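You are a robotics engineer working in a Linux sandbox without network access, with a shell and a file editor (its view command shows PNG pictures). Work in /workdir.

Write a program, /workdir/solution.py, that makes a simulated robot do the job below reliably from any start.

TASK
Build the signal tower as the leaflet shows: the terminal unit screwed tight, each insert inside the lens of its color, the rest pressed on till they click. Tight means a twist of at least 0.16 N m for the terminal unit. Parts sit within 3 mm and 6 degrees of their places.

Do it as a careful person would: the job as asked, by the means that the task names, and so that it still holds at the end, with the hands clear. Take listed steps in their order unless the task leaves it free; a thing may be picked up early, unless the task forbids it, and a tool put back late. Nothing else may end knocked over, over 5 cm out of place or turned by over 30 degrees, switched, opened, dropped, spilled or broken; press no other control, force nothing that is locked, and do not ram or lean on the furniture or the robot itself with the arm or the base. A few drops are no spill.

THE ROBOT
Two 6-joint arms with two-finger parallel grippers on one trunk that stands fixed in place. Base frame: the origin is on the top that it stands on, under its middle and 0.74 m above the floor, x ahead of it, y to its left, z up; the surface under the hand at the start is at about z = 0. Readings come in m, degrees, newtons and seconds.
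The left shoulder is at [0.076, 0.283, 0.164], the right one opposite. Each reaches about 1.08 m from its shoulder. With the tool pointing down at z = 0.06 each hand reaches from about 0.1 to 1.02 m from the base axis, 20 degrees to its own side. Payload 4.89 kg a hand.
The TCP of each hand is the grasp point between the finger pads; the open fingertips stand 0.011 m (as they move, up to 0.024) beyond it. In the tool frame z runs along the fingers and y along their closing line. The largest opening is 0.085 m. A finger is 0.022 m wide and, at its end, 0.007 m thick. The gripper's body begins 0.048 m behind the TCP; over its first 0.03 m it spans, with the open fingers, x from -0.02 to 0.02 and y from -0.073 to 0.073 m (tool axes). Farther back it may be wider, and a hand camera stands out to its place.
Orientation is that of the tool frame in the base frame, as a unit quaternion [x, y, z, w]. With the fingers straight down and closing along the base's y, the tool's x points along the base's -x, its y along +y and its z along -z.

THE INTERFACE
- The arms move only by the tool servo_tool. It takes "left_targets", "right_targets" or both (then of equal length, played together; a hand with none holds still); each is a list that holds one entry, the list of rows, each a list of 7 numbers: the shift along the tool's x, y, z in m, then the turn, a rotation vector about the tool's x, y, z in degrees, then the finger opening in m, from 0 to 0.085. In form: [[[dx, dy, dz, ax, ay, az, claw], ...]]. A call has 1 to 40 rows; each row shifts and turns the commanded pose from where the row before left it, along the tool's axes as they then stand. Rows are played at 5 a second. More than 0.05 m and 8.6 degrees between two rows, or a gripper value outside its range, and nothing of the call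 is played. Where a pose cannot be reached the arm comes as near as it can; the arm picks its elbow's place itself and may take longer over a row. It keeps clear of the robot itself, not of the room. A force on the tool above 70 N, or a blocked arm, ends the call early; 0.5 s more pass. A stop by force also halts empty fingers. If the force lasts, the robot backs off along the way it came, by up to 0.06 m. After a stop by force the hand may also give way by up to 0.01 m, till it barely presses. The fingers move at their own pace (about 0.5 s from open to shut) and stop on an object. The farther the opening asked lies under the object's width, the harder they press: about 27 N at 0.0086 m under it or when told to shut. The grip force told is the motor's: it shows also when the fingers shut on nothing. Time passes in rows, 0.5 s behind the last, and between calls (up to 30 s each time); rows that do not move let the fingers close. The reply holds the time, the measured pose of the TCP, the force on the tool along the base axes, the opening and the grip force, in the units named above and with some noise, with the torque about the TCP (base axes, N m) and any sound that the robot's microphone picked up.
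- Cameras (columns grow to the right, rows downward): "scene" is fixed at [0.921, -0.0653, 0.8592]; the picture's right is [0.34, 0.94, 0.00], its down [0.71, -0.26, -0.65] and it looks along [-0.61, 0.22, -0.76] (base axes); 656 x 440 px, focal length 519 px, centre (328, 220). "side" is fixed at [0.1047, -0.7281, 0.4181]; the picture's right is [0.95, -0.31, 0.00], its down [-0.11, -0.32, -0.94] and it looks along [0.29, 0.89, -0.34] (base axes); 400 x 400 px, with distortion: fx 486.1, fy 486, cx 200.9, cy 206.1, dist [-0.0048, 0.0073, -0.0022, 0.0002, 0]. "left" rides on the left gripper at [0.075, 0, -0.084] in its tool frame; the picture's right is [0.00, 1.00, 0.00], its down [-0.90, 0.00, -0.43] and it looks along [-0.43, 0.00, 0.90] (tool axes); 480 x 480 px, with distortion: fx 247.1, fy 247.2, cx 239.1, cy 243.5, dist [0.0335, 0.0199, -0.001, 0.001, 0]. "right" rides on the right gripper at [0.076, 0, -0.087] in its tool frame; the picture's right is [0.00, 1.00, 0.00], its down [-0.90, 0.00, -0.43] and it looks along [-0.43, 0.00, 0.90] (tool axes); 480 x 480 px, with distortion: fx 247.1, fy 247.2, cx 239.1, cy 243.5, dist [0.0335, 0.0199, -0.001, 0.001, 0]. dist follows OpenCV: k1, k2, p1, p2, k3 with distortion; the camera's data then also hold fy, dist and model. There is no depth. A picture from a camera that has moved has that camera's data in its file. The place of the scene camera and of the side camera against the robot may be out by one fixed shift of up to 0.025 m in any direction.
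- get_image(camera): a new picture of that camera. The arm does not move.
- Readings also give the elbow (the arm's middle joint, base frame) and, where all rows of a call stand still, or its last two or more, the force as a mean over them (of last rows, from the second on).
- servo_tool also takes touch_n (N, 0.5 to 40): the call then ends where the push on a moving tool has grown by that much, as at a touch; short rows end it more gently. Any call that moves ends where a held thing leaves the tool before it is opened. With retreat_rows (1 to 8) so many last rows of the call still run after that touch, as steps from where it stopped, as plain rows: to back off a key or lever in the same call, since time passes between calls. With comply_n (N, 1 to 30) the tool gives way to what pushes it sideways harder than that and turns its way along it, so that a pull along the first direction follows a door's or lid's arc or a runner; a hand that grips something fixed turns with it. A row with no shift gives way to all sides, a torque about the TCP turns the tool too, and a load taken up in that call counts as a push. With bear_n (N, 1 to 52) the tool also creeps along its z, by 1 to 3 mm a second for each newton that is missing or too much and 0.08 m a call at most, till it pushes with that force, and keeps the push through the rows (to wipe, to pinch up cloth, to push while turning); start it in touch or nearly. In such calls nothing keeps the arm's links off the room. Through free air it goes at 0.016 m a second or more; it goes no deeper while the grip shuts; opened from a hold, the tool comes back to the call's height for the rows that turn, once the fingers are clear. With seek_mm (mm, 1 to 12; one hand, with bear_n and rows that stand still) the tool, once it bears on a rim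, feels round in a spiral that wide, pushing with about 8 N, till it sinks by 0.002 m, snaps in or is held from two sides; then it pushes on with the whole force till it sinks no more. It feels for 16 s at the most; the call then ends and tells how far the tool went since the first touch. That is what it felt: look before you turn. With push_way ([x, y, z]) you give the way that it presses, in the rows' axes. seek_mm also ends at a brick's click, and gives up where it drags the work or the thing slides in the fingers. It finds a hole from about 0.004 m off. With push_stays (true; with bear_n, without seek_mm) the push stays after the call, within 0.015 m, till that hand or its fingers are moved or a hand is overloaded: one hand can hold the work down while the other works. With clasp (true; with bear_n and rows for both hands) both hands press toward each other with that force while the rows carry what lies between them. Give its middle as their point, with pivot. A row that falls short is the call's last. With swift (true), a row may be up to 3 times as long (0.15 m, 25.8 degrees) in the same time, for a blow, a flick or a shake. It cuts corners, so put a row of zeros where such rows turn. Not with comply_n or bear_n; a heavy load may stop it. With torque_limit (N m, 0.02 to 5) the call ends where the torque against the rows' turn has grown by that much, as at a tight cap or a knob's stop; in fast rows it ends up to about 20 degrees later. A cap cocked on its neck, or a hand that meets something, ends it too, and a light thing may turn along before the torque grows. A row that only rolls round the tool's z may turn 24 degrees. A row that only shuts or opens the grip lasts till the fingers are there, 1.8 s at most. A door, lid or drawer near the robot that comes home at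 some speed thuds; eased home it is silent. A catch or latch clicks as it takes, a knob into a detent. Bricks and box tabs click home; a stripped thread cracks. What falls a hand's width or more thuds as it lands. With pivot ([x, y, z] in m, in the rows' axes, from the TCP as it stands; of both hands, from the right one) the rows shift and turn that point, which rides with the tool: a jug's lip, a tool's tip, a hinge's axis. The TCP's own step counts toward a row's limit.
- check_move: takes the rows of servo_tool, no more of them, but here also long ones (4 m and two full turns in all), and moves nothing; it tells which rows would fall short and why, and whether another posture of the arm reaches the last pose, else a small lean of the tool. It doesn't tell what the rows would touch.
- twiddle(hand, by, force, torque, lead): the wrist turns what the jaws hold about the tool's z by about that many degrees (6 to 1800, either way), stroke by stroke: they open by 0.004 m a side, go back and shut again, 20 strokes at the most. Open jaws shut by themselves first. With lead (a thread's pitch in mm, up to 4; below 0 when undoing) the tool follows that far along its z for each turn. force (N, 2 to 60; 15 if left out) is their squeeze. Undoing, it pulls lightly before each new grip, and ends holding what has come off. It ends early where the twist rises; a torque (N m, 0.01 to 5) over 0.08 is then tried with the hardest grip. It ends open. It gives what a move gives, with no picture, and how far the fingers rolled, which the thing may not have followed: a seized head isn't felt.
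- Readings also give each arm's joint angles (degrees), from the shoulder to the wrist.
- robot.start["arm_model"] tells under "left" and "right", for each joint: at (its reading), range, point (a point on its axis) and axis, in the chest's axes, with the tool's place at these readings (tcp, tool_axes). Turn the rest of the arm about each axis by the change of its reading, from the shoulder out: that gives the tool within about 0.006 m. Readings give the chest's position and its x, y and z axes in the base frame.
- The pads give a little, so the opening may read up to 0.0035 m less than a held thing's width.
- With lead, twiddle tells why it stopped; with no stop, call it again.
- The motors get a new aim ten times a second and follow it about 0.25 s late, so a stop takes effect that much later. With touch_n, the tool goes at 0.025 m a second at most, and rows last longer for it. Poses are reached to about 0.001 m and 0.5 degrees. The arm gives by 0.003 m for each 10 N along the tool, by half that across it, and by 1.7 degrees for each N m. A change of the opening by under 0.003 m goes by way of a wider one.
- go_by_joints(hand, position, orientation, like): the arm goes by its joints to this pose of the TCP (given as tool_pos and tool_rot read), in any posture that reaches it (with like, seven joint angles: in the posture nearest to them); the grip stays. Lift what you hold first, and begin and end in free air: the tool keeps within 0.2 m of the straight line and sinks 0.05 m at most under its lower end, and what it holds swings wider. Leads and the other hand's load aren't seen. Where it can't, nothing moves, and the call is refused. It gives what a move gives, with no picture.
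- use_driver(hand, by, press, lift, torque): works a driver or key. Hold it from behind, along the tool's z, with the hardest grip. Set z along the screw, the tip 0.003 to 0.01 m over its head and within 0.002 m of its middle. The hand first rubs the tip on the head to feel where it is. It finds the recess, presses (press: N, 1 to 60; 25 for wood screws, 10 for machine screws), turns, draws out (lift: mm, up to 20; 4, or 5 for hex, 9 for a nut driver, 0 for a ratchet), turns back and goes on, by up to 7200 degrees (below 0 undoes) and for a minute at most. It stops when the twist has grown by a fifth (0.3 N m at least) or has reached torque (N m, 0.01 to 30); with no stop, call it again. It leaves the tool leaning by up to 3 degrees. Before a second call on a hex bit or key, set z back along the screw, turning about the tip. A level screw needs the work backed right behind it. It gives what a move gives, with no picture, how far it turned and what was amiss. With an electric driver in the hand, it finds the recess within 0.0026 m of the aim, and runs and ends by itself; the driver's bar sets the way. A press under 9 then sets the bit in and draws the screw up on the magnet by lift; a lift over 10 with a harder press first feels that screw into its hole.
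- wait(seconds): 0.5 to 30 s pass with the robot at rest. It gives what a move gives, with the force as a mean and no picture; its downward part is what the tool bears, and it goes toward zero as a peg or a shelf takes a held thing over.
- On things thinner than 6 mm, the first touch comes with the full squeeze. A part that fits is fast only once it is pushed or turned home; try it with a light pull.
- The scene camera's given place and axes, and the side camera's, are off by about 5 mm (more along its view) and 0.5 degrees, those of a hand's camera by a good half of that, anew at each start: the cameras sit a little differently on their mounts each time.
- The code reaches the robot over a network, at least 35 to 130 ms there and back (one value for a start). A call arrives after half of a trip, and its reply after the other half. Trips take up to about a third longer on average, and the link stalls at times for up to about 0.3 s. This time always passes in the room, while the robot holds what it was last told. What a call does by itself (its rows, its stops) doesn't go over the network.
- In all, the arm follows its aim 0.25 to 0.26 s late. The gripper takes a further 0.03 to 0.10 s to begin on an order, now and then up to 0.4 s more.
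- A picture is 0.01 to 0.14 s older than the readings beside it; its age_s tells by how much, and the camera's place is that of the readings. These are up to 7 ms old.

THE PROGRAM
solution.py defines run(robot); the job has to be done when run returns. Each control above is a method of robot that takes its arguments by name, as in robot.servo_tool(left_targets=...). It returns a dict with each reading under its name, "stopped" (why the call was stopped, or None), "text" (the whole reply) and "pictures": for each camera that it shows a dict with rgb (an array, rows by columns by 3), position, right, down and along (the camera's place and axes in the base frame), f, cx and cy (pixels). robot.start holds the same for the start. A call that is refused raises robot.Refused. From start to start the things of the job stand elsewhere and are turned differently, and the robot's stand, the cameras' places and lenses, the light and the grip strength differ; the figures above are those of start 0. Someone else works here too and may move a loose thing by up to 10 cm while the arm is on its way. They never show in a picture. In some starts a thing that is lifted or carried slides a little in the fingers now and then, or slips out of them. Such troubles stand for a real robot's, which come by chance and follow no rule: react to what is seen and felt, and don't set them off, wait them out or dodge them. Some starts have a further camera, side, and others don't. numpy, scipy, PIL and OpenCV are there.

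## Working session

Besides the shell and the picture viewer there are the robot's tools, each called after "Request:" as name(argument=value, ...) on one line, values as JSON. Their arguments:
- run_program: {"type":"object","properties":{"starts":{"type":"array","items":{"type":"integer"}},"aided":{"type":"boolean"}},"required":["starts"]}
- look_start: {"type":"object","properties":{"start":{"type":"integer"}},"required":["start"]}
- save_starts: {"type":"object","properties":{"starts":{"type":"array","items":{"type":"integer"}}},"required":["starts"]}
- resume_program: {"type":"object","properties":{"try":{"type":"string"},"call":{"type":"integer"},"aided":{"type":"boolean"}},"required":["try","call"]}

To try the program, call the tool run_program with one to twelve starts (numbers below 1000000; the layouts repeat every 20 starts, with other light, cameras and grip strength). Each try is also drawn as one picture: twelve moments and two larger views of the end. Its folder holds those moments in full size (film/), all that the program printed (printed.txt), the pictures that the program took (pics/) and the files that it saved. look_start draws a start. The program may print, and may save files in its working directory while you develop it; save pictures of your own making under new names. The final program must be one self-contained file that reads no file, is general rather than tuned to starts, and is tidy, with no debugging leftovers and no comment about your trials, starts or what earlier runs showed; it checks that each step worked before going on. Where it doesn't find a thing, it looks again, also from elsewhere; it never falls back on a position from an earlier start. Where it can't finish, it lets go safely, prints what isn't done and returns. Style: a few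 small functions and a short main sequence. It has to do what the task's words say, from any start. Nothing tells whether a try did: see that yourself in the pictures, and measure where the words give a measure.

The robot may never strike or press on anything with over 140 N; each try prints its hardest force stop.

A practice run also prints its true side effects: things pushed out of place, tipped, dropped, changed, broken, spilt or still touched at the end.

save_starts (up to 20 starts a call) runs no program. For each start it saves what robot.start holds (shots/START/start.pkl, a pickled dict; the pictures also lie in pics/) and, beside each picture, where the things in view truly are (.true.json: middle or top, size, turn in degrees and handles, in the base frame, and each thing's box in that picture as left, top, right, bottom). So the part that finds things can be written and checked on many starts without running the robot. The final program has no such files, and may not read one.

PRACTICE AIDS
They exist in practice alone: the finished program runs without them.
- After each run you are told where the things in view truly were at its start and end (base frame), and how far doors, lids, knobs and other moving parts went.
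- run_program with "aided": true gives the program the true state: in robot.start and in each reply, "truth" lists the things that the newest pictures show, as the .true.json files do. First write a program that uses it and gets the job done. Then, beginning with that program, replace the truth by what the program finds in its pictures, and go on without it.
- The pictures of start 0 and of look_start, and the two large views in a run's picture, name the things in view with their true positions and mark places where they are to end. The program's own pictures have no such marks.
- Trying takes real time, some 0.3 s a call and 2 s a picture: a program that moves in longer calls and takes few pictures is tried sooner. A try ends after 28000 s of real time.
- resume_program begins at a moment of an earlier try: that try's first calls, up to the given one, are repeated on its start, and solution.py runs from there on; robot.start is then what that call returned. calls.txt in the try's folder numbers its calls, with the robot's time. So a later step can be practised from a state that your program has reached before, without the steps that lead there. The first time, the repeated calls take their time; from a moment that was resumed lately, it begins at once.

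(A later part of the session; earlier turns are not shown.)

```bash
cd /workdir; wc -l src/*.py; cat dev/build.sh; cat src/a_things.py
```

```text
  166 src/a_things.py
  180 src/b_vision.py
   95 src/c_body.py
  100 src/d_bench.py
  208 src/e_arms.py
  379 src/f_task.py
 1128 total
#!/bin/bash
cd /workdir; if [ "$1" = final ]; then cat src/*.py > solution.py; else cat src/*.py dev/hook.py $1 > solution.py; fi; python3 -c "import ast;ast.parse(open('solution.py').read())"; wc -l solution.py
"""Builds the signal tower of the leaflet: terminal unit, three inserts with their lenses, buzzer, cap.

Things are found by drawing their shapes into the pictures of the hand cameras and moving them till
the colors agree. A pose is (x, y, z, yaw, lean) in m and degrees, of a thing's middle or of a TCP.
"""
import collections
import copy
import itertools

import cv2
import numpy as np
from scipy import ndimage, optimize
from scipy.spatial.transform import Rotation

# ---------------------------------------------------------------- the things

NOTHING, DARK, LIGHT, GREY, PLAIN, WHITE, RED, AMBER, GREEN, ANY = range(10)
ANGLES = np.linspace(0, 2 * np.pi, 24, endpoint=False)
CIRCLE = np.c_[np.cos(ANGLES), np.sin(ANGLES), 0 * ANGLES]
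SQUARE = np.sign(CIRCLE + [1e-6, 1e-6, 0])
SCREWS = np.array([[x, y, 9.0] for x in (-33, 33) for y in (-33, 33)])
SLIDE, SPIN = [[0.004, 0, 0, 0, 0], [0, 0.004, 0, 0, 0]], [0, 0, 0, 10, 0]


def cos(degrees):
    return np.cos(np.radians(degrees))


def sin(degrees):
    return np.sin(np.radians(degrees))


def wrap(degrees):
    return (degrees + 180) % 360 - 180


def frame(pose):
    """Axes of a pose; with a positive lean the top leans against the direction of the yaw."""
    (c, a), (s, b) = cos(pose.T[3:]), sin(pose.T[3:])
    return np.array([[c * a, s * a, b], [-s, c, 0 * c], [-c * b, -s * b, a]]).T


def turned(*profile, at=(0, 0)):
    """Convex pieces (corners, color) of a round body; profile: (height, radius, color from there on) in mm."""
    rings = [(CIRCLE * radius + [*at, z]) / 1000 for z, radius, _ in profile]
    return [(np.r_[low, high], step[2]) for low, high, step in zip(rings, rings[1:], profile)]


def slab(half_x, half_y, height, *colors, ridge=None):
    """Convex pieces of a box in mm, or of a wedge with its ridge at this x, in layers of these colors."""
    foot = SQUARE * [half_x, half_y, 0]
    top = foot + [0, 0, height] if ridge is None else foot * [0, 1, 0] + [ridge, 0, height]
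    rings = np.linspace(foot, top, len(colors) + 1) / 1000
    return [(np.r_[low, high], color) for low, high, color in zip(rings, rings[1:], colors)]


class Thing:
    """A shape of convex pieces, listed from the bottom up, and its pose once it is found."""

    def __init__(self, name, pieces):
        corners = np.array([piece[0] for piece in pieces])
        self.name, self.colors, self.pose = name, [piece[1] for piece in pieces], None
        self.radius, _, self.height = corners.max((0, 1))
        self.corners = corners - [0, 0, self.height / 2]
        self.levels = np.maximum.accumulate(self.corners[:, :, 2].mean(1)) + 1e-6 * np.arange(len(pieces))


class Fixture(Thing):
    """A thing that stays where it is; steps: the boxes (x, half x, half y, top) in mm that it fills."""
    postures = [(yaw, 0) for yaw in range(-45, 46, 15)]

    def __init__(self, name, pieces, steps):
        super().__init__(name, pieces)
        self.steps = np.array(steps) / 1000

    def resting(self, x, y, yaw, lean, support):
        return np.array([x, y, self.height / 2, yaw, lean])

    def freedom(self, pose):
        return [*np.multiply(SLIDE, self.radius / 0.02), SPIN]

    def blocks(self):
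        x, y, _, yaw, _ = self.pose
        return [(x + at * cos(yaw), y + at * sin(yaw), yaw, half_x, half_y, 0, top) for at, half_x, half_y, top in self.steps]


class Part(Thing):
    """A part of the tower; low: how near to its foot the pads may come, rise: what it adds to the tower."""
    postures = [(0, 0), (0, 180)] + [(yaw, 90) for yaw in range(0, 360, 30)]

    def __init__(self, name, pieces, low, rise, clicks):
        super().__init__(name, pieces)
        self.low, self.rise, self.clicks = low, rise, clicks
        self.entry = 0.004 if clicks else 0.006 if rise else 0  # how far over its seat it rests when laid on
        self.gape = 2 * self.radius + 0.024  # the opening with which the fingers come to it
        self.misses = []  # the grasps that failed since it was last held

    def resting(self, x, y, yaw, lean, support):
        """Its pose where it stands, lies or leans on a surface."""
        return np.array([x, y, support + abs(cos(lean)) * self.height / 2 + abs(sin(lean)) * self.radius, yaw, lean])

    def floor(self):
        """The height of what it rests on."""
        x, y, z, yaw, lean = self.pose
        return z - self.resting(x, y, yaw, lean, 0)[2]

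    def tipped(self, by):
        """Its pose on the same spot with this much more lean."""
        x, y, _, yaw, lean = self.pose
        return self.resting(x, y, yaw, wrap(lean + by), self.floor())

    def endwise(self, yaw):
        """Whether fingers that come at this yaw take it by its ends."""
        return abs(sin(self.pose[4]) * sin(yaw - self.pose[3])) > 0.7

    def width(self, yaw):
        return self.height if self.endwise(yaw) else 2 * self.radius

    def freedom(self, pose):
        return [*SLIDE, SPIN] if pose[4] % 180 else SLIDE

    def blocks(self):
        x, y, z, yaw, lean = self.pose
        top = 2 * z - self.floor()
        if abs(sin(lean)) > 0.9:
            return [(x, y, yaw, self.height / 2 + abs(cos(lean)) * self.radius, self.radius, 0, top)]
        return [(x, y, yaw, abs(sin(lean)) * self.height / 2, 0, self.radius, top)]


def socket(z):
    """The black spigot of a module, with the gold contact in its socket."""
    return turned((z, 20.5, DARK), (z + 7, 20.5, DARK)) + turned((z + 1, 4.5, AMBER), (z + 1, 4.5, AMBER))


def insert(name, color):
    shape = turned((0, 6, PLAIN), (7.5, 6, color), (7.5, 9.5, color), (28.5, 9.5, color), (31, 7, color))
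    return Part(name + ' insert', shape, low=0.010, rise=0, clicks=False)


def lens(name, color):
    shape = turned((0, 26.5, color), (36, 26.5, DARK), (44, 26.5, DARK)) + socket(44)
    return Part(name + ' lens', shape, low=0.015, rise=0.044, clicks=True)


def kit():
    """The parts in the leaflet's order."""
    terminal = turned((0, 26.5, DARK), (36, 26.5, DARK)) + socket(36)
    buzzer = turned((0, 26.5, PLAIN), (30, 26.5, GREY), (30, 26.5, DARK)) + socket(30)[:1]
    cap = turned((0, 20.5, PLAIN), (0, 20.5, WHITE), (0, 26.5, PLAIN), (15.5, 26.5, WHITE), (20, 12, WHITE))
    return [Part('terminal unit', terminal, low=0.007, rise=0.036, clicks=False),
            insert('green', GREEN), lens('green', GREEN), insert('amber', AMBER), lens('amber', AMBER),
            insert('red', RED), lens('red', RED),
            Part('buzzer', buzzer, low=0.005, rise=0.030, clicks=True),
            Part('top cap', cap, low=0.003, rise=0.020, clicks=True)]


def fixtures():
    """The leaflet on its stand, the base plate with its post, and the lamp stand."""
    screws = [turned((8.1, 5.4, DARK), (9.5, 4.5, DARK), at=screw[:2])[0] for screw in SCREWS]
    post = turned((8, 13, PLAIN), (30, 13, PLAIN)) + turned((30, 10, PLAIN), (44, 10, PLAIN))
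    stairs = [(7.5 * k, 100 - 7.5 * k, 213, 27 * (k + 1)) for k in range(10)]
    return (Fixture('leaflet', slab(96, 210, 265, LIGHT, ANY, ANY, ANY, ANY, ridge=50), stairs),
            Fixture('base plate', slab(45, 45, 8, LIGHT) + screws + post, [(0, 45, 45, 8), (0, 12, 12, 44)]),
            Fixture('lamp stand', slab(22.5, 80, 12, LIGHT), [(0, 23, 80, 12)]))
```

```bash
cd /workdir; cat src/b_vision.py
```

```text
# ---------------------------------------------------------------- seeing

GRID = np.stack(np.meshgrid(np.arange(-0.1, 0.9, 0.004), np.arange(-0.9, 0.9, 0.004), [0.0], indexing='ij'), -1)[:, :, 0]


def ramp(value, zero, one):
    return np.clip((value - zero) / (one - zero), 0, 1)


def color_shares(rgb):
    """For each pixel, from 0 to 1: how well it agrees with each color. The blue mat sets the white balance."""
    rgb = cv2.GaussianBlur(rgb.astype(np.float32), (0, 0), 0.6) + 4
    blue = (rgb[..., 2] > 1.35 * rgb[..., 0]) & (rgb[..., 2] > 1.1 * rgb[..., 1]) & (rgb[..., 2] > 60)
    rgb /= np.median(rgb[blue], 0) if blue.any() else rgb.mean()
    u, v, glow = np.log(rgb[..., 0] / rgb[..., 1]), np.log(rgb[..., 1] / rgb[..., 2]), rgb.mean(2)
    clear = ((np.hypot(u, v) < 0.08) & (glow > 0.5)).astype(np.float32)
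    light = (cv2.blur(glow * clear, (81, 81)) + 0.01) / (cv2.blur(clear, (81, 81)) + 0.01)
    glow = np.log(glow / light)
    red = ramp(u - v, 0.15, 0.5)
    green = ramp(v - u, 0.15, 0.5) * ramp(u, 0.22, 0.07)
    amber = ramp(v, 0.38, 0.68) * ramp(u, 0.1, 0.25) * (1 - red)
    rest = np.maximum(0, 1 - red - green - amber)
    blueness = np.maximum(0, rgb[..., 2] - 0.6 * rgb[..., 0]) / 0.4 / light
    mat = rest * ramp(blueness / np.maximum(cv2.dilate(blueness, np.ones((7, 7))), 0.6), 0.3, 0.7)
    plain = rest - mat
    dark, white = plain * ramp(glow, -0.2, -0.6), plain * ramp(glow, -0.05, 0.3)
    return np.dstack([0 * mat + 0.5, dark, plain - dark, plain - 0.35 * dark, 0.75 * plain, white, red, amber, green, 1 - mat])


def edge_strengths(rgb):
    """Between neighboring rows and columns: 1 on the very crest of a color edge, else near 0."""
    smooth = cv2.GaussianBlur(rgb.astype(np.float32), (0, 0), 0.7)
    floor = 1.5 + 0.03 * smooth.mean(2)
    steps = [np.linalg.norm(np.diff(smooth, axis=axis, append=smooth.take([-1], axis)), axis=2) for axis in (0, 1)]
    return [(step / np.maximum(cv2.dilate(step, np.ones(size)), 2 * floor)) ** 2 for step, size in zip(steps, ((7, 1), (1, 7)))]


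class View:
    """An undistorted picture of a hand camera, as evidence from -100 to 100 for each color."""

    def __init__(self, picture, mount, balls):
        self.given_axes = Rotation.from_matrix(np.array([picture[k] for k in ('right', 'down', 'along')]).T)
        self.given_place = np.array(picture['position'])
        self.lens = np.array([[picture['f'], 0, picture['cx']], [0, picture['fy'], picture['cy']], [0, 0, 1]])
        raw, bend = np.ascontiguousarray(picture['rgb']), np.array(picture['dist'])
        self.rgb = cv2.undistort(raw, self.lens, bend)
        self.evidence = np.round(200 * color_shares(self.rgb) - 100).astype(np.int8)
        self.edges = edge_strengths(self.rgb)
        self.remount(mount)
        framed = cv2.undistort(np.full(raw.shape[:2], 255, np.uint8), self.lens, bend) == 255
        self.depths = np.where(framed, self.depths_to(balls), 0)
        self.usable = np.isinf(self.depths)

    def remount(self, mount):
        """Applies the camera's shift and turn on its mount, both in its own axes."""
        self.place = self.given_place + self.given_axes.apply(mount[:3])
        self.axes = (self.given_axes * Rotation.from_rotvec(mount[3:])).as_matrix()

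    def project(self, points):
        seen = (points - self.place) @ self.axes
        depth = np.maximum(seen[..., 2:], 0.02 * abs(seen).sum(-1, keepdims=True))
        return seen[..., :2] / depth * self.lens.diagonal()[:2] + self.lens[:2, 2]

    def sample(self, image, points):
        """The values of an image where a grid of points shows; 0 outside."""
        return cv2.remap(image.astype(np.float32), self.project(points).astype(np.float32), None, cv2.INTER_LINEAR)

    def draw(self, thing, pose):
        """The window of the picture that a thing takes up, and its colors in there."""
        axes = frame(pose)
        pixels = self.project(thing.corners @ axes.T + pose[:3])
        low = np.clip(pixels.min((0, 1)) - 4, 0, self.usable.shape[::-1]).astype(int)
        high = np.clip(pixels.max((0, 1)) + 5, 0, self.usable.shape[::-1]).astype(int)
        canvas = np.zeros((high - low)[::-1], np.uint8)
        if canvas.size:
            outward = pixels - pixels.mean(1, keepdims=True)
            pixels -= 0.5 * outward / (np.hypot(outward[..., :1], outward[..., 1:]) + 0.1)  # filling adds half a pixel
            for k in np.argsort(-abs(thing.levels - (self.place - pose[:3]) @ axes[:, 2])):
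                paint(canvas, pixels[k] - low, thing.colors[k])
        return np.s_[low[1]:high[1], low[0]:high[0]], canvas

    def depths_to(self, balls):
        """How far each pixel sees till it meets the balls of the robot's own body."""
        depths = np.full(self.rgb.shape[:2], np.inf, np.float32)
        gaps = np.linalg.norm(balls[:, :3] - self.place, axis=1) - balls[:, 3]
        for k in np.argsort(-gaps):
            sight, radius = balls[k, :3] - self.place, balls[k, 3]
            if sight @ self.axes[:, 2] > radius / 2:
                rim = (1.1 * radius + 0.004) * CIRCLE[:, :2] @ np.linalg.svd([sight])[2][1:]
                paint(depths, self.project(self.place + sight + rim), gaps[k])
        return depths

    def without(self, known, mat=None, depth=np.inf):
        """A copy in which known parts, and the robot up to this depth, hide what they cover.

        Known fixtures and all beyond the mat speak for nothing in it.
        """
        view = copy.copy(self)
        view.usable, view.evidence = self.depths >= depth, self.evidence.copy()
        if mat is not None:
            rays = np.dstack([*np.indices(self.usable.shape)[::-1], self.usable * 0 + 1]) @ (self.axes @ np.linalg.inv(self.lens)).T
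            ground = self.place[:2] + rays[..., :2] * self.place[2] / np.maximum(-rays[..., 2:], 1e-3)
            room = ((ground < mat[0]) | (ground > mat[1])).any(2)
            view.evidence[room] = np.minimum(view.evidence[room], 0)
        for thing in known:
            window, canvas = self.draw(thing, thing.pose)
            if not canvas.size:
                continue
            evidence = view.evidence[window]
            agreeing = np.take_along_axis(self.evidence[window], canvas[..., None], 2)[..., 0] > 0
            covered = widened(canvas > 0) & widened(agreeing)
            if isinstance(thing, Part):
                view.usable[window] &= ~covered
            else:
                covered &= agreeing | (evidence[..., RED:ANY].max(2) <= 0)
                evidence[covered] = np.minimum(evidence[covered], 0)
        return view

    def shows(self, thing, pose):
        """Whether nearly all of a thing at this pose would be in plain sight."""
        return self.sample(self.usable, thing.corners @ frame(pose).T + pose[:3]).mean() > 0.9

    def agreement(self, thing, pose):
        """For a thing at this pose: agreeing less disagreeing pixels, the edges that it meets, its usable pixels."""
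        window, canvas = self.draw(thing, pose)
        usable = self.usable[window]
        rows, columns = np.nonzero(canvas * usable)
        edges = (self.edges[0][window][:-1][(canvas[1:] != canvas[:-1]) & usable[1:]].sum()
                 + self.edges[1][window][:, :-1][(canvas[:, 1:] != canvas[:, :-1]) & usable[:, 1:]].sum())
        return self.evidence[window][rows, columns, canvas[rows, columns]].sum() / 100, edges, len(rows)


def widened(mask):
    return cv2.dilate(mask.astype(np.uint8), np.ones((5, 5))) > 0


def paint(canvas, pixels, value):
    cv2.fillConvexPoly(canvas, cv2.convexHull(np.round(pixels * 16).astype(np.int32)), value, shift=4)


def score(thing, pose, views, sharp=0.0):
    return sum(np.dot(view.agreement(thing, pose), [1, sharp, 0]) for view in views)


def quality(thing, pose, views):
    """From -1 to 1: how well the usable pixels of a thing agree with it."""
    agree, _, count = np.sum([view.agreement(thing, pose) for view in views], 0)
    return agree / (count + 20)


def fit(thing, pose, views, steps, sharp=0.0):
    """The pose that agrees best, sought from this one along the given steps; sharp: the weight of the edges."""
    steps = np.array(steps, float)
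    start = np.r_[np.zeros((1, len(steps))), np.eye(len(steps))]
    best = optimize.minimize(lambda amounts: -score(thing, pose + amounts @ steps, views, sharp), start[0], method='Nelder-Mead',
                             options=dict(initial_simplex=start, xatol=0.05 if sharp else 0.2, fatol=np.inf))
    return pose + best.x @ steps


def fit_finely(thing, pose, views, steps):
    return fit(thing, fit(thing, pose, views, steps), views, np.multiply(steps, 0.3), sharp=3.0)


def filled(views, z):
    """Over the grid at this height: 1 where all views show something, 0 where they show the mat, nan where none looks."""
    seen = sum(view.sample(view.usable, GRID + [0, 0, z]) for view in views)
    stuff = sum(view.sample(view.usable * (view.evidence[..., ANY] > 0), GRID + [0, 0, z]) for view in views)
    return stuff / np.where(seen > 0.5, seen, np.nan)


def lumps(cells, least):
    """The middles of the lumps among these grid cells that are at least this wide, the widest first."""
    depth, found = ndimage.gaussian_filter(ndimage.distance_transform_edt(cells) * 0.004, 0.7), []
    while depth.max() > least / 2 and len(found) < 16:
        middle = GRID[np.unravel_index(depth.argmax(), depth.shape)]
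        depth[np.linalg.norm(GRID - middle, axis=2) < 1.1 * depth.max() + 0.006] = 0
        found.append(middle[:2])
    return found
```

```bash
cd /workdir; cat src/c_body.py src/d_bench.py
```

```text
# ---------------------------------------------------------------- the robot's body

SHOULDERS = {'left': np.array([0.06, 0.42, 0.164]), 'right': np.array([0.06, -0.42, 0.164])}
UPPER_ARM, FOREARM, WRIST_SIDE, WRIST_LINK, HAND = 0.425, 0.392, 0.134, 0.1, 0.242
DOWN = np.diag([-1.0, 1.0, -1.0])
UP = np.array([0.0, 0.0, 1.0])


def rod(start, end, radius, count):
    """Balls (x, y, z, radius) from one point to another."""
    centres = np.linspace(start, end, count, axis=-2)
    return np.concatenate([centres, np.full(centres.shape[:-1] + (1,), radius)], -1)


TRUNK = np.r_[rod([0, 0, 0.01], [0, 0, 0.09], 0.054, 4), rod([-0.02, 0, 0.13], [-0.07, 0, 0.73], 0.035, 18)]
FEET = {hand: rod(shoulder * [1, 1, 0], shoulder, 0.08, 4) for hand, shoulder in SHOULDERS.items()}


def fingertip(opening):
    """How far the fingertips stand beyond the TCP."""
    return np.interp(opening, [0.02, 0.055, 0.07, 0.085], [0.024, 0.0205, 0.017, 0.011])


def hand_balls(opening):
    """Balls in the tool's frame that fill the pads (the first 20), the knuckles, the palm and the camera."""
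    tip, y = fingertip(opening), opening / 2
    pads = [rod([x, s * (y + 0.003), tip - 0.005], [x, s * (y + 0.007), tip - 0.04], 0.0058, 5)
            for x in (-0.0055, 0.0055) for s in (-1, 1)]
    knuckles = [rod([0, s * (y + 0.011), tip - 0.055], [0, s * 0.046, -0.08], 0.021, 3) for s in (-1, 1)]
    return np.concatenate(pads + knuckles + [rod([0, 0, -0.085], [0, 0, -0.2], 0.04, 5),
                                             rod([-0.033, 0, -0.1], [0.081, 0, -0.1], 0.027, 3)])


def heading(hand, wrist):
    """The direction in degrees of the plane in which the arm bends."""
    x, y = (wrist - SHOULDERS[hand])[..., :2].T
    side = np.sign(SHOULDERS[hand][1])
    return np.degrees(np.arctan2(y, x) + side * np.arcsin(np.minimum(1, WRIST_SIDE / np.hypot(x, y))))


def body(hand, poses, balls):
    """The balls of the hand and the arm at each of these TCP poses, and whether the joints reach it."""
    shoulder, axes = SHOULDERS[hand], frame(poses) @ DOWN
    wrist = poses[:, :3] - HAND * axes[:, :, 2]
    angle, side = heading(hand, wrist), np.sign(shoulder[1])
    across = np.c_[-sin(angle), cos(angle), 0 * angle]
    link = np.cross(axes[:, :, 2], across)
    bend = np.linalg.norm(link, axis=1)
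    link /= bend[:, None] + 1e-9
    inward = -side * WRIST_SIDE * across
    end = wrist - WRIST_LINK * link - inward
    span = np.linalg.norm(end - shoulder, axis=1, keepdims=True)
    along, aim = (span ** 2 + UPPER_ARM ** 2 - FOREARM ** 2) / (2 * span), (end - shoulder) / span
    elbow = shoulder + along * aim + np.sqrt(np.maximum(0, UPPER_ARM ** 2 - along ** 2)) * np.cross(aim, across)
    reached = ((0.168 < span[:, 0]) & (span[:, 0] < 0.81) & (bend > 0.4) & (abs(angle) < 168)
               & (np.hypot(*(wrist - shoulder)[:, :2].T) > 0.17) & ((axes[:, :, 0] * link).sum(1) < cos(14)))
    tool = np.dstack([poses[:, None, :3] + balls[:, :3] @ axes.transpose(0, 2, 1), np.tile(balls[:, 3], (len(poses), 1))])
    links = [rod(end + inward, wrist, 0.062, 3), rod(end, end + inward, 0.08, 3), rod(elbow, end, 0.07, 7),
             rod(shoulder + inward, elbow + inward, 0.075, 6)]
    return np.concatenate([tool] + links, 1), reached


def distance(balls, blocks):
    """From each ball to the nearest block. A block stands on the bench: (x, y, yaw, half x, half y, rounding, top)."""
    x, y, z, radius = np.moveaxis(balls, -1, 0)
    least = np.inf
    for at_x, at_y, yaw, half_x, half_y, rounding, top in blocks:
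        u = np.maximum(0, abs((x - at_x) * cos(yaw) + (y - at_y) * sin(yaw)) - half_x)
        v = np.maximum(0, abs((y - at_y) * cos(yaw) - (x - at_x) * sin(yaw)) - half_y)
        least = np.minimum(least, np.maximum(0, np.sqrt(u * u + v * v) - rounding) ** 2 + np.maximum(0, z - top) ** 2)
    return np.sqrt(least) - radius


def clearance(hand, poses, balls, blocks):
    """The room that hand and arm have at each pose: to the blocks, to the bench, and to the arm's own foot and shoulder."""
    arm, reached = body(hand, poses, balls)
    to_bench = (arm[:, 20:, 2] - arm[:, 20:, 3]).min(1) + 0.01
    tool, root = arm[:, :len(balls), None], np.hstack([arm[:, -6:-4], [FEET[hand]] * len(poses)])[:, None]
    to_root = (np.linalg.norm((tool - root)[..., :3], axis=3) - (tool + root)[..., 3]).min((1, 2))
    return np.where(reached, np.min([distance(arm, blocks).min(1), to_bench, to_root / 3 + 0.004], 0), -1)


def sweep(hand, start, goal, per_row=1):
    """Poses from one pose to another that go round the arm's foot, spaced for the rows of a move."""
    ends = np.array([start, goal], float)
    facing = heading(hand, ends[:, :3] - HAND * (frame(ends) @ DOWN)[:, :, 2])
    x, y = (ends[:, :2] - SHOULDERS[hand][:2]).T
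    polar = np.c_[np.degrees(np.arctan2(y, x)), np.hypot(x, y), ends[:, 2], facing + wrap(ends[:, 3] - facing), ends[:, 4]]
    change = polar[1] - polar[0]
    length = np.linalg.norm([np.radians(change[0]) * polar[:, 1].max(), change[1], change[2]])
    rows = int(max(length / 0.04, np.hypot(change[3], change[4]) / 8)) + 1
    bearing, distance, *rest = np.linspace(*polar, rows * per_row + 1)[1:].T
    return np.column_stack([SHOULDERS[hand][:2] + np.c_[distance * cos(bearing), distance * sin(bearing)], *rest])


# ---------------------------------------------------------------- what is where

POST_TOP, SPIGOT = 0.030, 0.007


class Trouble(Exception):
    """A step did not work out."""


class Bench:
    """What is known of the things and of the mat that they lie on."""

    def __init__(self):
        self.parts, self.built = kit(), []
        self.leaflet, self.plate, self.stand = self.fixtures = fixtures()
        self.mat = None

    def known(self, but=()):
        return [thing for thing in (*self.fixtures, *self.parts) if thing.pose is not None and thing not in but]

    def loose(self):
        return [part for part in self.parts if part not in self.built]

    def missing(self):
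        return [part for part in self.loose() if part.pose is None]

    def seat(self, part):
        """The pose of a part in the finished tower."""
        below = self.parts[:self.parts.index(part)]
        return part.resting(*self.plate.pose[:2], 0, 0, POST_TOP + sum(lower.rise for lower in below))

    def support(self, x, y):
        """The height of the surface at this spot."""
        if self.plate.pose is not None and np.hypot(*([x, y] - self.plate.pose[:2])) < 0.02:
            return POST_TOP + sum(part.rise for part in self.built) + SPIGOT / 2
        for flat in self.known(but=[self.leaflet, *self.parts]):
            _, half_x, half_y, top = flat.steps[0]
            if (abs(([x, y, 0] - flat.pose[:3]) @ frame(flat.pose))[:2] < [half_x, half_y]).all():
                return top
        return 0.0

    def blocks(self, but=()):
        """The things and the back wall as obstacles; till the leaflet is found, it may stand anywhere ahead."""
        if self.leaflet.pose is None:
            return [(1, 0, 0, 0.65, 1, 0, self.leaflet.height)]
        return [(self.mat[1][0] + 0.98, 0, 0, 1, 2, 0, 2)] + [block for thing in self.known(but) for block in thing.blocks()]

    def measure_mat(self, views):
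        patches, _ = ndimage.label(ndimage.binary_opening(filled(views, 0) < 0.5, iterations=2))
        cells = GRID[patches == np.bincount(patches[patches > 0]).argmax()][:, :2]
        self.mat = cells.min(0) + 0.02, cells.max(0) - 0.02

    def best_guess(self, wanted, spot, views):
        """Which of the wanted things explains a lump best, and at which pose."""
        views = [view for view in views if view.sample(view.usable, np.array([[[*spot, 0.02]]])) > 0] or views
        near = sorted(views, key=lambda view: np.linalg.norm(view.place - [*spot, 0]))[:5]
        guesses = [(thing, thing.resting(*spot, *posture, self.support(*spot))) for thing in wanted for posture in thing.postures]
        guesses.sort(key=lambda guess: -score(*guess, near))
        guesses = guesses[:4] + [guess for guess in guesses[4:] if not guess[1][3:].any() and score(*guess, near) > 0]
        fitted = [(thing, fit(thing, pose, near, thing.freedom(pose))) for thing, pose in guesses]
        return max(fitted, key=lambda guess: score(*guess, views, sharp=1.0))

    def find(self, wanted, views, least=0.01):
        """Gives a pose to each of the wanted things that the views show; tells whether all are found."""
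        wanted, tower = list(wanted), [] if self.plate.pose is None else [self.plate.pose[:2]]
        for height in (0.012, 0.024, 0.012):
            if not wanted:
                break
            rest = [view.without(self.known(but=wanted), self.mat) for view in views]
            guesses = [self.best_guess(wanted, spot, rest) for spot in lumps(filled(rest, height) > 0.6, least) + tower]
            for thing, pose in sorted(guesses, key=lambda guess: -score(*guess, rest)):
                taken = [block for other in self.known(but=[self.plate, self.stand, *wanted, *self.built[-1:]]) for block in other.blocks()]
                free = distance(np.r_[pose[:2], pose[2] + 0.006, 0.006], taken) > 0
                if thing in wanted and free and quality(thing, pose, rest) > 0.35:
                    thing.pose = pose
                    wanted.remove(thing)
        return not wanted

    def confirm(self, part, views, tips=(0,)):
        """The exact pose of a part, tipped by one of these angles, if the views show it where it was; else None."""
        rest = [view.without(self.known(but=[part]), depth=np.linalg.norm(view.place - part.pose[:3]) + 0.015) for view in views]
        fits = [fit_finely(part, pose, rest, part.freedom(pose)) for pose in map(part.tipped, tips)]
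        pose = max(fits, key=lambda pose: score(part, pose, rest, sharp=1.0))
        return pose if quality(part, pose, rest) > 0.25 and np.linalg.norm((pose - part.pose)[:2]) < 0.008 else None

    def update(self, views):
        """Forgets the loose parts that are gone from where they were, and seeks the missing ones."""
        for part in self.known(but=[*self.fixtures, *self.built]):
            plain = any(view.without(self.known(but=[part])).shows(part, part.pose) for view in views)
            if plain and self.confirm(part, views) is None:
                part.pose = None
        return self.find(self.missing(), views)

    def check_insert(self, views):
        """Counts a bare insert as missing again if the views show that it has been knocked out of its socket."""
        for part in self.built[-1:]:
            if not part.rise and quality(part, part.pose, [view.without(self.loose()) for view in views]) < -0.3:
                self.built.pop().pose = None
```

```bash
cd /workdir; cat src/e_arms.py
```

```text
# ---------------------------------------------------------------- moving

OPEN, HOVER = 0.085, 0.075
OTHER = {'left': 'right', 'right': 'left'}
PARKED = (-0.251, 0.638, 0.38, 145, 0)


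def raised(pose, by):
    return pose + [0, 0, by, 0, 0]


def column(pose, count):
    """Poses on the way straight down to this one."""
    return [raised(pose, by) for by in np.linspace(HOVER, 0, count)]


def level(pose, z):
    return raised(pose, z - pose[2])


def mirrored(hand, x, y, z, yaw, lean):
    """A pose of the left hand, or its mirror image for the right one."""
    side = np.sign(SHOULDERS[hand][1])
    return np.array([x, side * y, z, side * yaw, lean])


def lean_toward(pose, yaw):
    """The lean of a thing as seen in the upright plane of this yaw."""
    axis = frame(pose)[:, 2]
    return np.degrees(np.arctan2(-axis[0] * cos(yaw) - axis[1] * sin(yaw), axis[2]))


class Arms:
    """The two arms: one works while the other is parked behind."""

    def __init__(self, robot, bench):
        self.robot, self.bench, self.reply = robot, bench, robot.start
        self.hand, self.opening, self.sounds = 'left', OPEN, ''
        self.mounts = {hand: np.zeros(6) for hand in OTHER}
        self.held = self.offset = self.angle = None  # the held part, its middle in the tool's frame, its lean in there
        self.endwise = False

    def reading(self, name, hand=None):
        return self.reply[f'{hand or self.hand}_{name}']

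    def pose(self, hand=None):
        axes = Rotation.from_quat(self.reading('tool_rot', hand)).as_matrix() @ DOWN
        turns = np.arctan2([-axes[0, 1], axes[2, 0]], [axes[1, 1], axes[2, 2]])
        return np.r_[self.reading('tool_pos', hand), np.degrees(turns)]

    def balls(self, hand):
        return body(hand, self.pose(hand)[None], hand_balls(self.reading('width', hand)))[0][0]

    def blocks(self, hand, but=()):
        """Everything that this hand has to keep clear of, once it is the working one."""
        other = OTHER[hand]
        idle = self.balls(other) if hand == self.hand else body(other, mirrored(other, *PARKED)[None], hand_balls(OPEN))[0][0]
        own = np.r_[TRUNK[::2], FEET[other][-1:], idle[29::2]]
        return self.bench.blocks(but=[self.held, *but]) + [(x, y, 0, 0, 0, radius, z + radius) for x, y, z, radius in own]

    def look(self):
        picture = self.robot.get_image(camera=self.hand)['pictures'][self.hand]
        return View(picture, self.mounts[self.hand], np.concatenate([TRUNK, *FEET.values(), *map(self.balls, OTHER)]))

    def note(self, reply):
        """Takes in the reply to a move and returns why that was stopped, if it was."""
        stopped = reply['stopped'] or ''
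        self.sounds += reply.get('heard') or ''
        self.reply = self.robot.wait(seconds=0.5) if 'left the tool' in stopped else reply
        if self.held and self.reading('width') < self.held.radius:
            part, part.pose, self.held = self.held, None, None
            raise Trouble(f'the {part.name} slipped out of the fingers')
        return stopped

    def clicked(self):
        """Whether a catch was heard to take, and not to come undone since."""
        return self.sounds.rfind('snap') > self.sounds.rfind('pop')

    def rows(self, poses):
        """The rows that lead from the measured pose through these poses."""
        places = np.r_[[self.reading('tool_pos')], np.array(poses)[:, :3]]
        turns = Rotation.concatenate([Rotation.from_quat(self.reading('tool_rot')), Rotation.from_matrix(frame(np.array(poses)) @ DOWN)])
        shifts = turns[:-1].inv().apply(np.diff(places, axis=0))
        return np.c_[shifts, (turns[:-1].inv() * turns[1:]).as_rotvec(degrees=True), np.full(len(poses), self.opening)].tolist()

    def check(self, poses):
        return self.robot.check_move(**{self.hand + '_targets': [self.rows(poses)]})['text']

    def play(self, rows, **options):
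        return self.note(self.robot.servo_tool(**{self.hand + '_targets': [rows]}, **options))

    def follow(self, poses):
        for first in range(0, len(poses), 40):
            stopped = self.play(self.rows(poses[first:first + 40]))
            if stopped:
                raise Trouble(f'the {self.hand} arm was stopped: {stopped}')
        if np.linalg.norm((self.pose() - poses[-1])[:3]) > 0.015:
            raise Trouble(f'the {self.hand} arm fell short')

    def straight(self, goal, step):
        change = goal - self.pose()
        change[3] = wrap(change[3])
        count = int(max(np.linalg.norm(change[:3]) / step, np.hypot(*change[3:]) / 6)) + 1
        return np.linspace(goal - change, goal, count + 1)[1:]

    def go(self, goal, step=0.025):
        self.follow(self.straight(goal, step))

    def line_up(self, goal):
        """Comes down on a pose slowly, which is more exact."""
        self.go(raised(goal, 0.008))
        self.go(goal, step=0.0015)
        self.go(goal)

    def rise(self):
        """Lifts the hand clear of what it was at; an arm that has come too near to itself first steps aside."""
        if "robot's body" in self.reply['text']:
            turns = heading(self.hand, self.pose()[:3]) + [0, -45, 45, -90, 90, -135, 135, 180]
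            steps = [self.pose() + [by * cos(turn), by * sin(turn), 0.004, 0, 0] for by in (0.012, 0.03) for turn in turns]
            free = (step for step in steps if 'fall short' not in self.check([*self.straight(step, 0.004), *column(step, 10)[::-1]]))
            self.feel(next(free, steps[0]), 10)
        pose = self.pose()
        self.go(raised(pose, np.clip(0.34 - pose[2], 0, HOVER)))

    def feel(self, goal, force, step=0.002):
        """Goes slowly toward a pose and tells whether it met something with this force on the way."""
        return 'force' in self.play(self.rows(self.straight(goal, step))[:40], touch_n=force)

    def seek(self, force):
        """Feels round for the place under the held part, presses it in, and tells whether it went in."""
        down = -UP @ frame(self.pose()) @ DOWN
        return 'it sank' in self.play([[0] * 6 + [self.opening]] * 2, bear_n=force, seek_mm=4, push_way=down.tolist())

    def grip(self, opening):
        self.opening = opening
        self.play([[0] * 6 + [opening]])

    def load(self):
        """The balls of the hand with what it holds."""
        if not self.held:
            return hand_balls(max(self.opening, self.reading('width')))
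        return np.r_[hand_balls(2 * self.held.radius), [[*self.offset, np.hypot(self.held.radius, self.held.height / 2)]]]

    def ways(self, goal):
        """Lists of corners that may lead to a goal: first plain ones, then ones with a detour."""
        start = self.pose()
        direct = np.r_[[start], sweep(self.hand, start, goal, 10)]
        heights = np.arange(max(start[2], goal[2]), 0.52, 0.04)
        climbs = [level(direct[int(share * len(direct))], start[2]) for share in (0, 0.4, 0.7)]
        yield [[start, goal]] + [[start, at, level(at, z), level(goal, z), goal] for at in climbs for z in heights]
        draw = np.random.default_rng(0).uniform
        detours = draw([0.1, -0.5, 0.12, -180, 0], [0.5, 0.5, 0.48, 180, 0], (150, 5))
        yield [[start, level(start, max(at[2], start[2])), at, level(goal, max(at[2], goal[2])), goal] for at in detours]

    def path(self, corners, per_row=1):
        legs = [sweep(self.hand, a, b, per_row) for a, b in zip(corners, corners[1:]) if abs(a - b).max() > 1e-4]
        return np.concatenate([np.r_[leg, leg[-1:]] for leg in legs] or [corners[-1:]])

    def travel(self, goal, then=()):
        """Goes to a pose by a short, clear way, if from there the arm also reaches the further poses."""
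        balls, blocks = self.load(), self.blocks(self.hand)
        for ways in self.ways(goal):
            costs = []
            for corners in ways:
                poses = self.path(corners, 2)
                gaps = clearance(self.hand, poses, balls, blocks)
                height = poses[:, 2].sum() * (10 if self.held else 1)
                costs.append(len(poses) + height + 100 * (ramp(gaps, 0.025, 0) ** 2).sum() if gaps.min() > 0.001 else np.inf)
            for k in np.argsort(costs)[:min(3, np.isfinite(costs).sum())]:
                poses = self.path(ways[k])
                samples = poses[::-1][::len(poses) // 30 + 1][::-1]
                verdict = self.check([*samples, *then])
                if 'no clear posture' in verdict:
                    return False
                if 'fall short' not in verdict:
                    self.follow(poses)
                    return True
        return False

    def hover(self, pose):
        """Goes over a pose, if from there the arm can come straight down on it."""
        return self.travel(raised(pose, HOVER), then=column(pose, 10))

    def use(self, hand):
        """Parks the other arm and makes this one the working one."""
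        self.opening = OPEN
        if hand != self.hand and not self.travel(mirrored(self.hand, *PARKED)):
            raise Trouble(f'the {self.hand} arm finds no way out of the way')
        self.hand = hand

    def take(self, part):
        """Notes how a part sits in the hand."""
        tool = self.pose()
        self.held, self.offset = part, (part.pose - tool)[:3] @ frame(tool) @ DOWN * [1, 0, 1]
        self.endwise = part.endwise(tool[3])
        self.angle = wrap((90 if self.endwise else lean_toward(part.pose, tool[3])) - tool[4])

    def carrying_to(self, pose):
        """The TCP's pose at which the held part has this pose."""
        tool = pose - [0, 0, 0, 0, self.angle]
        return tool - [*(frame(tool) @ DOWN @ self.offset), 0, 0]

    def release(self, pose):
        """Lets go of the held part, which has been brought to this pose."""
        part, part.pose, self.held = self.held, pose, None
        self.grip(part.gape)
```

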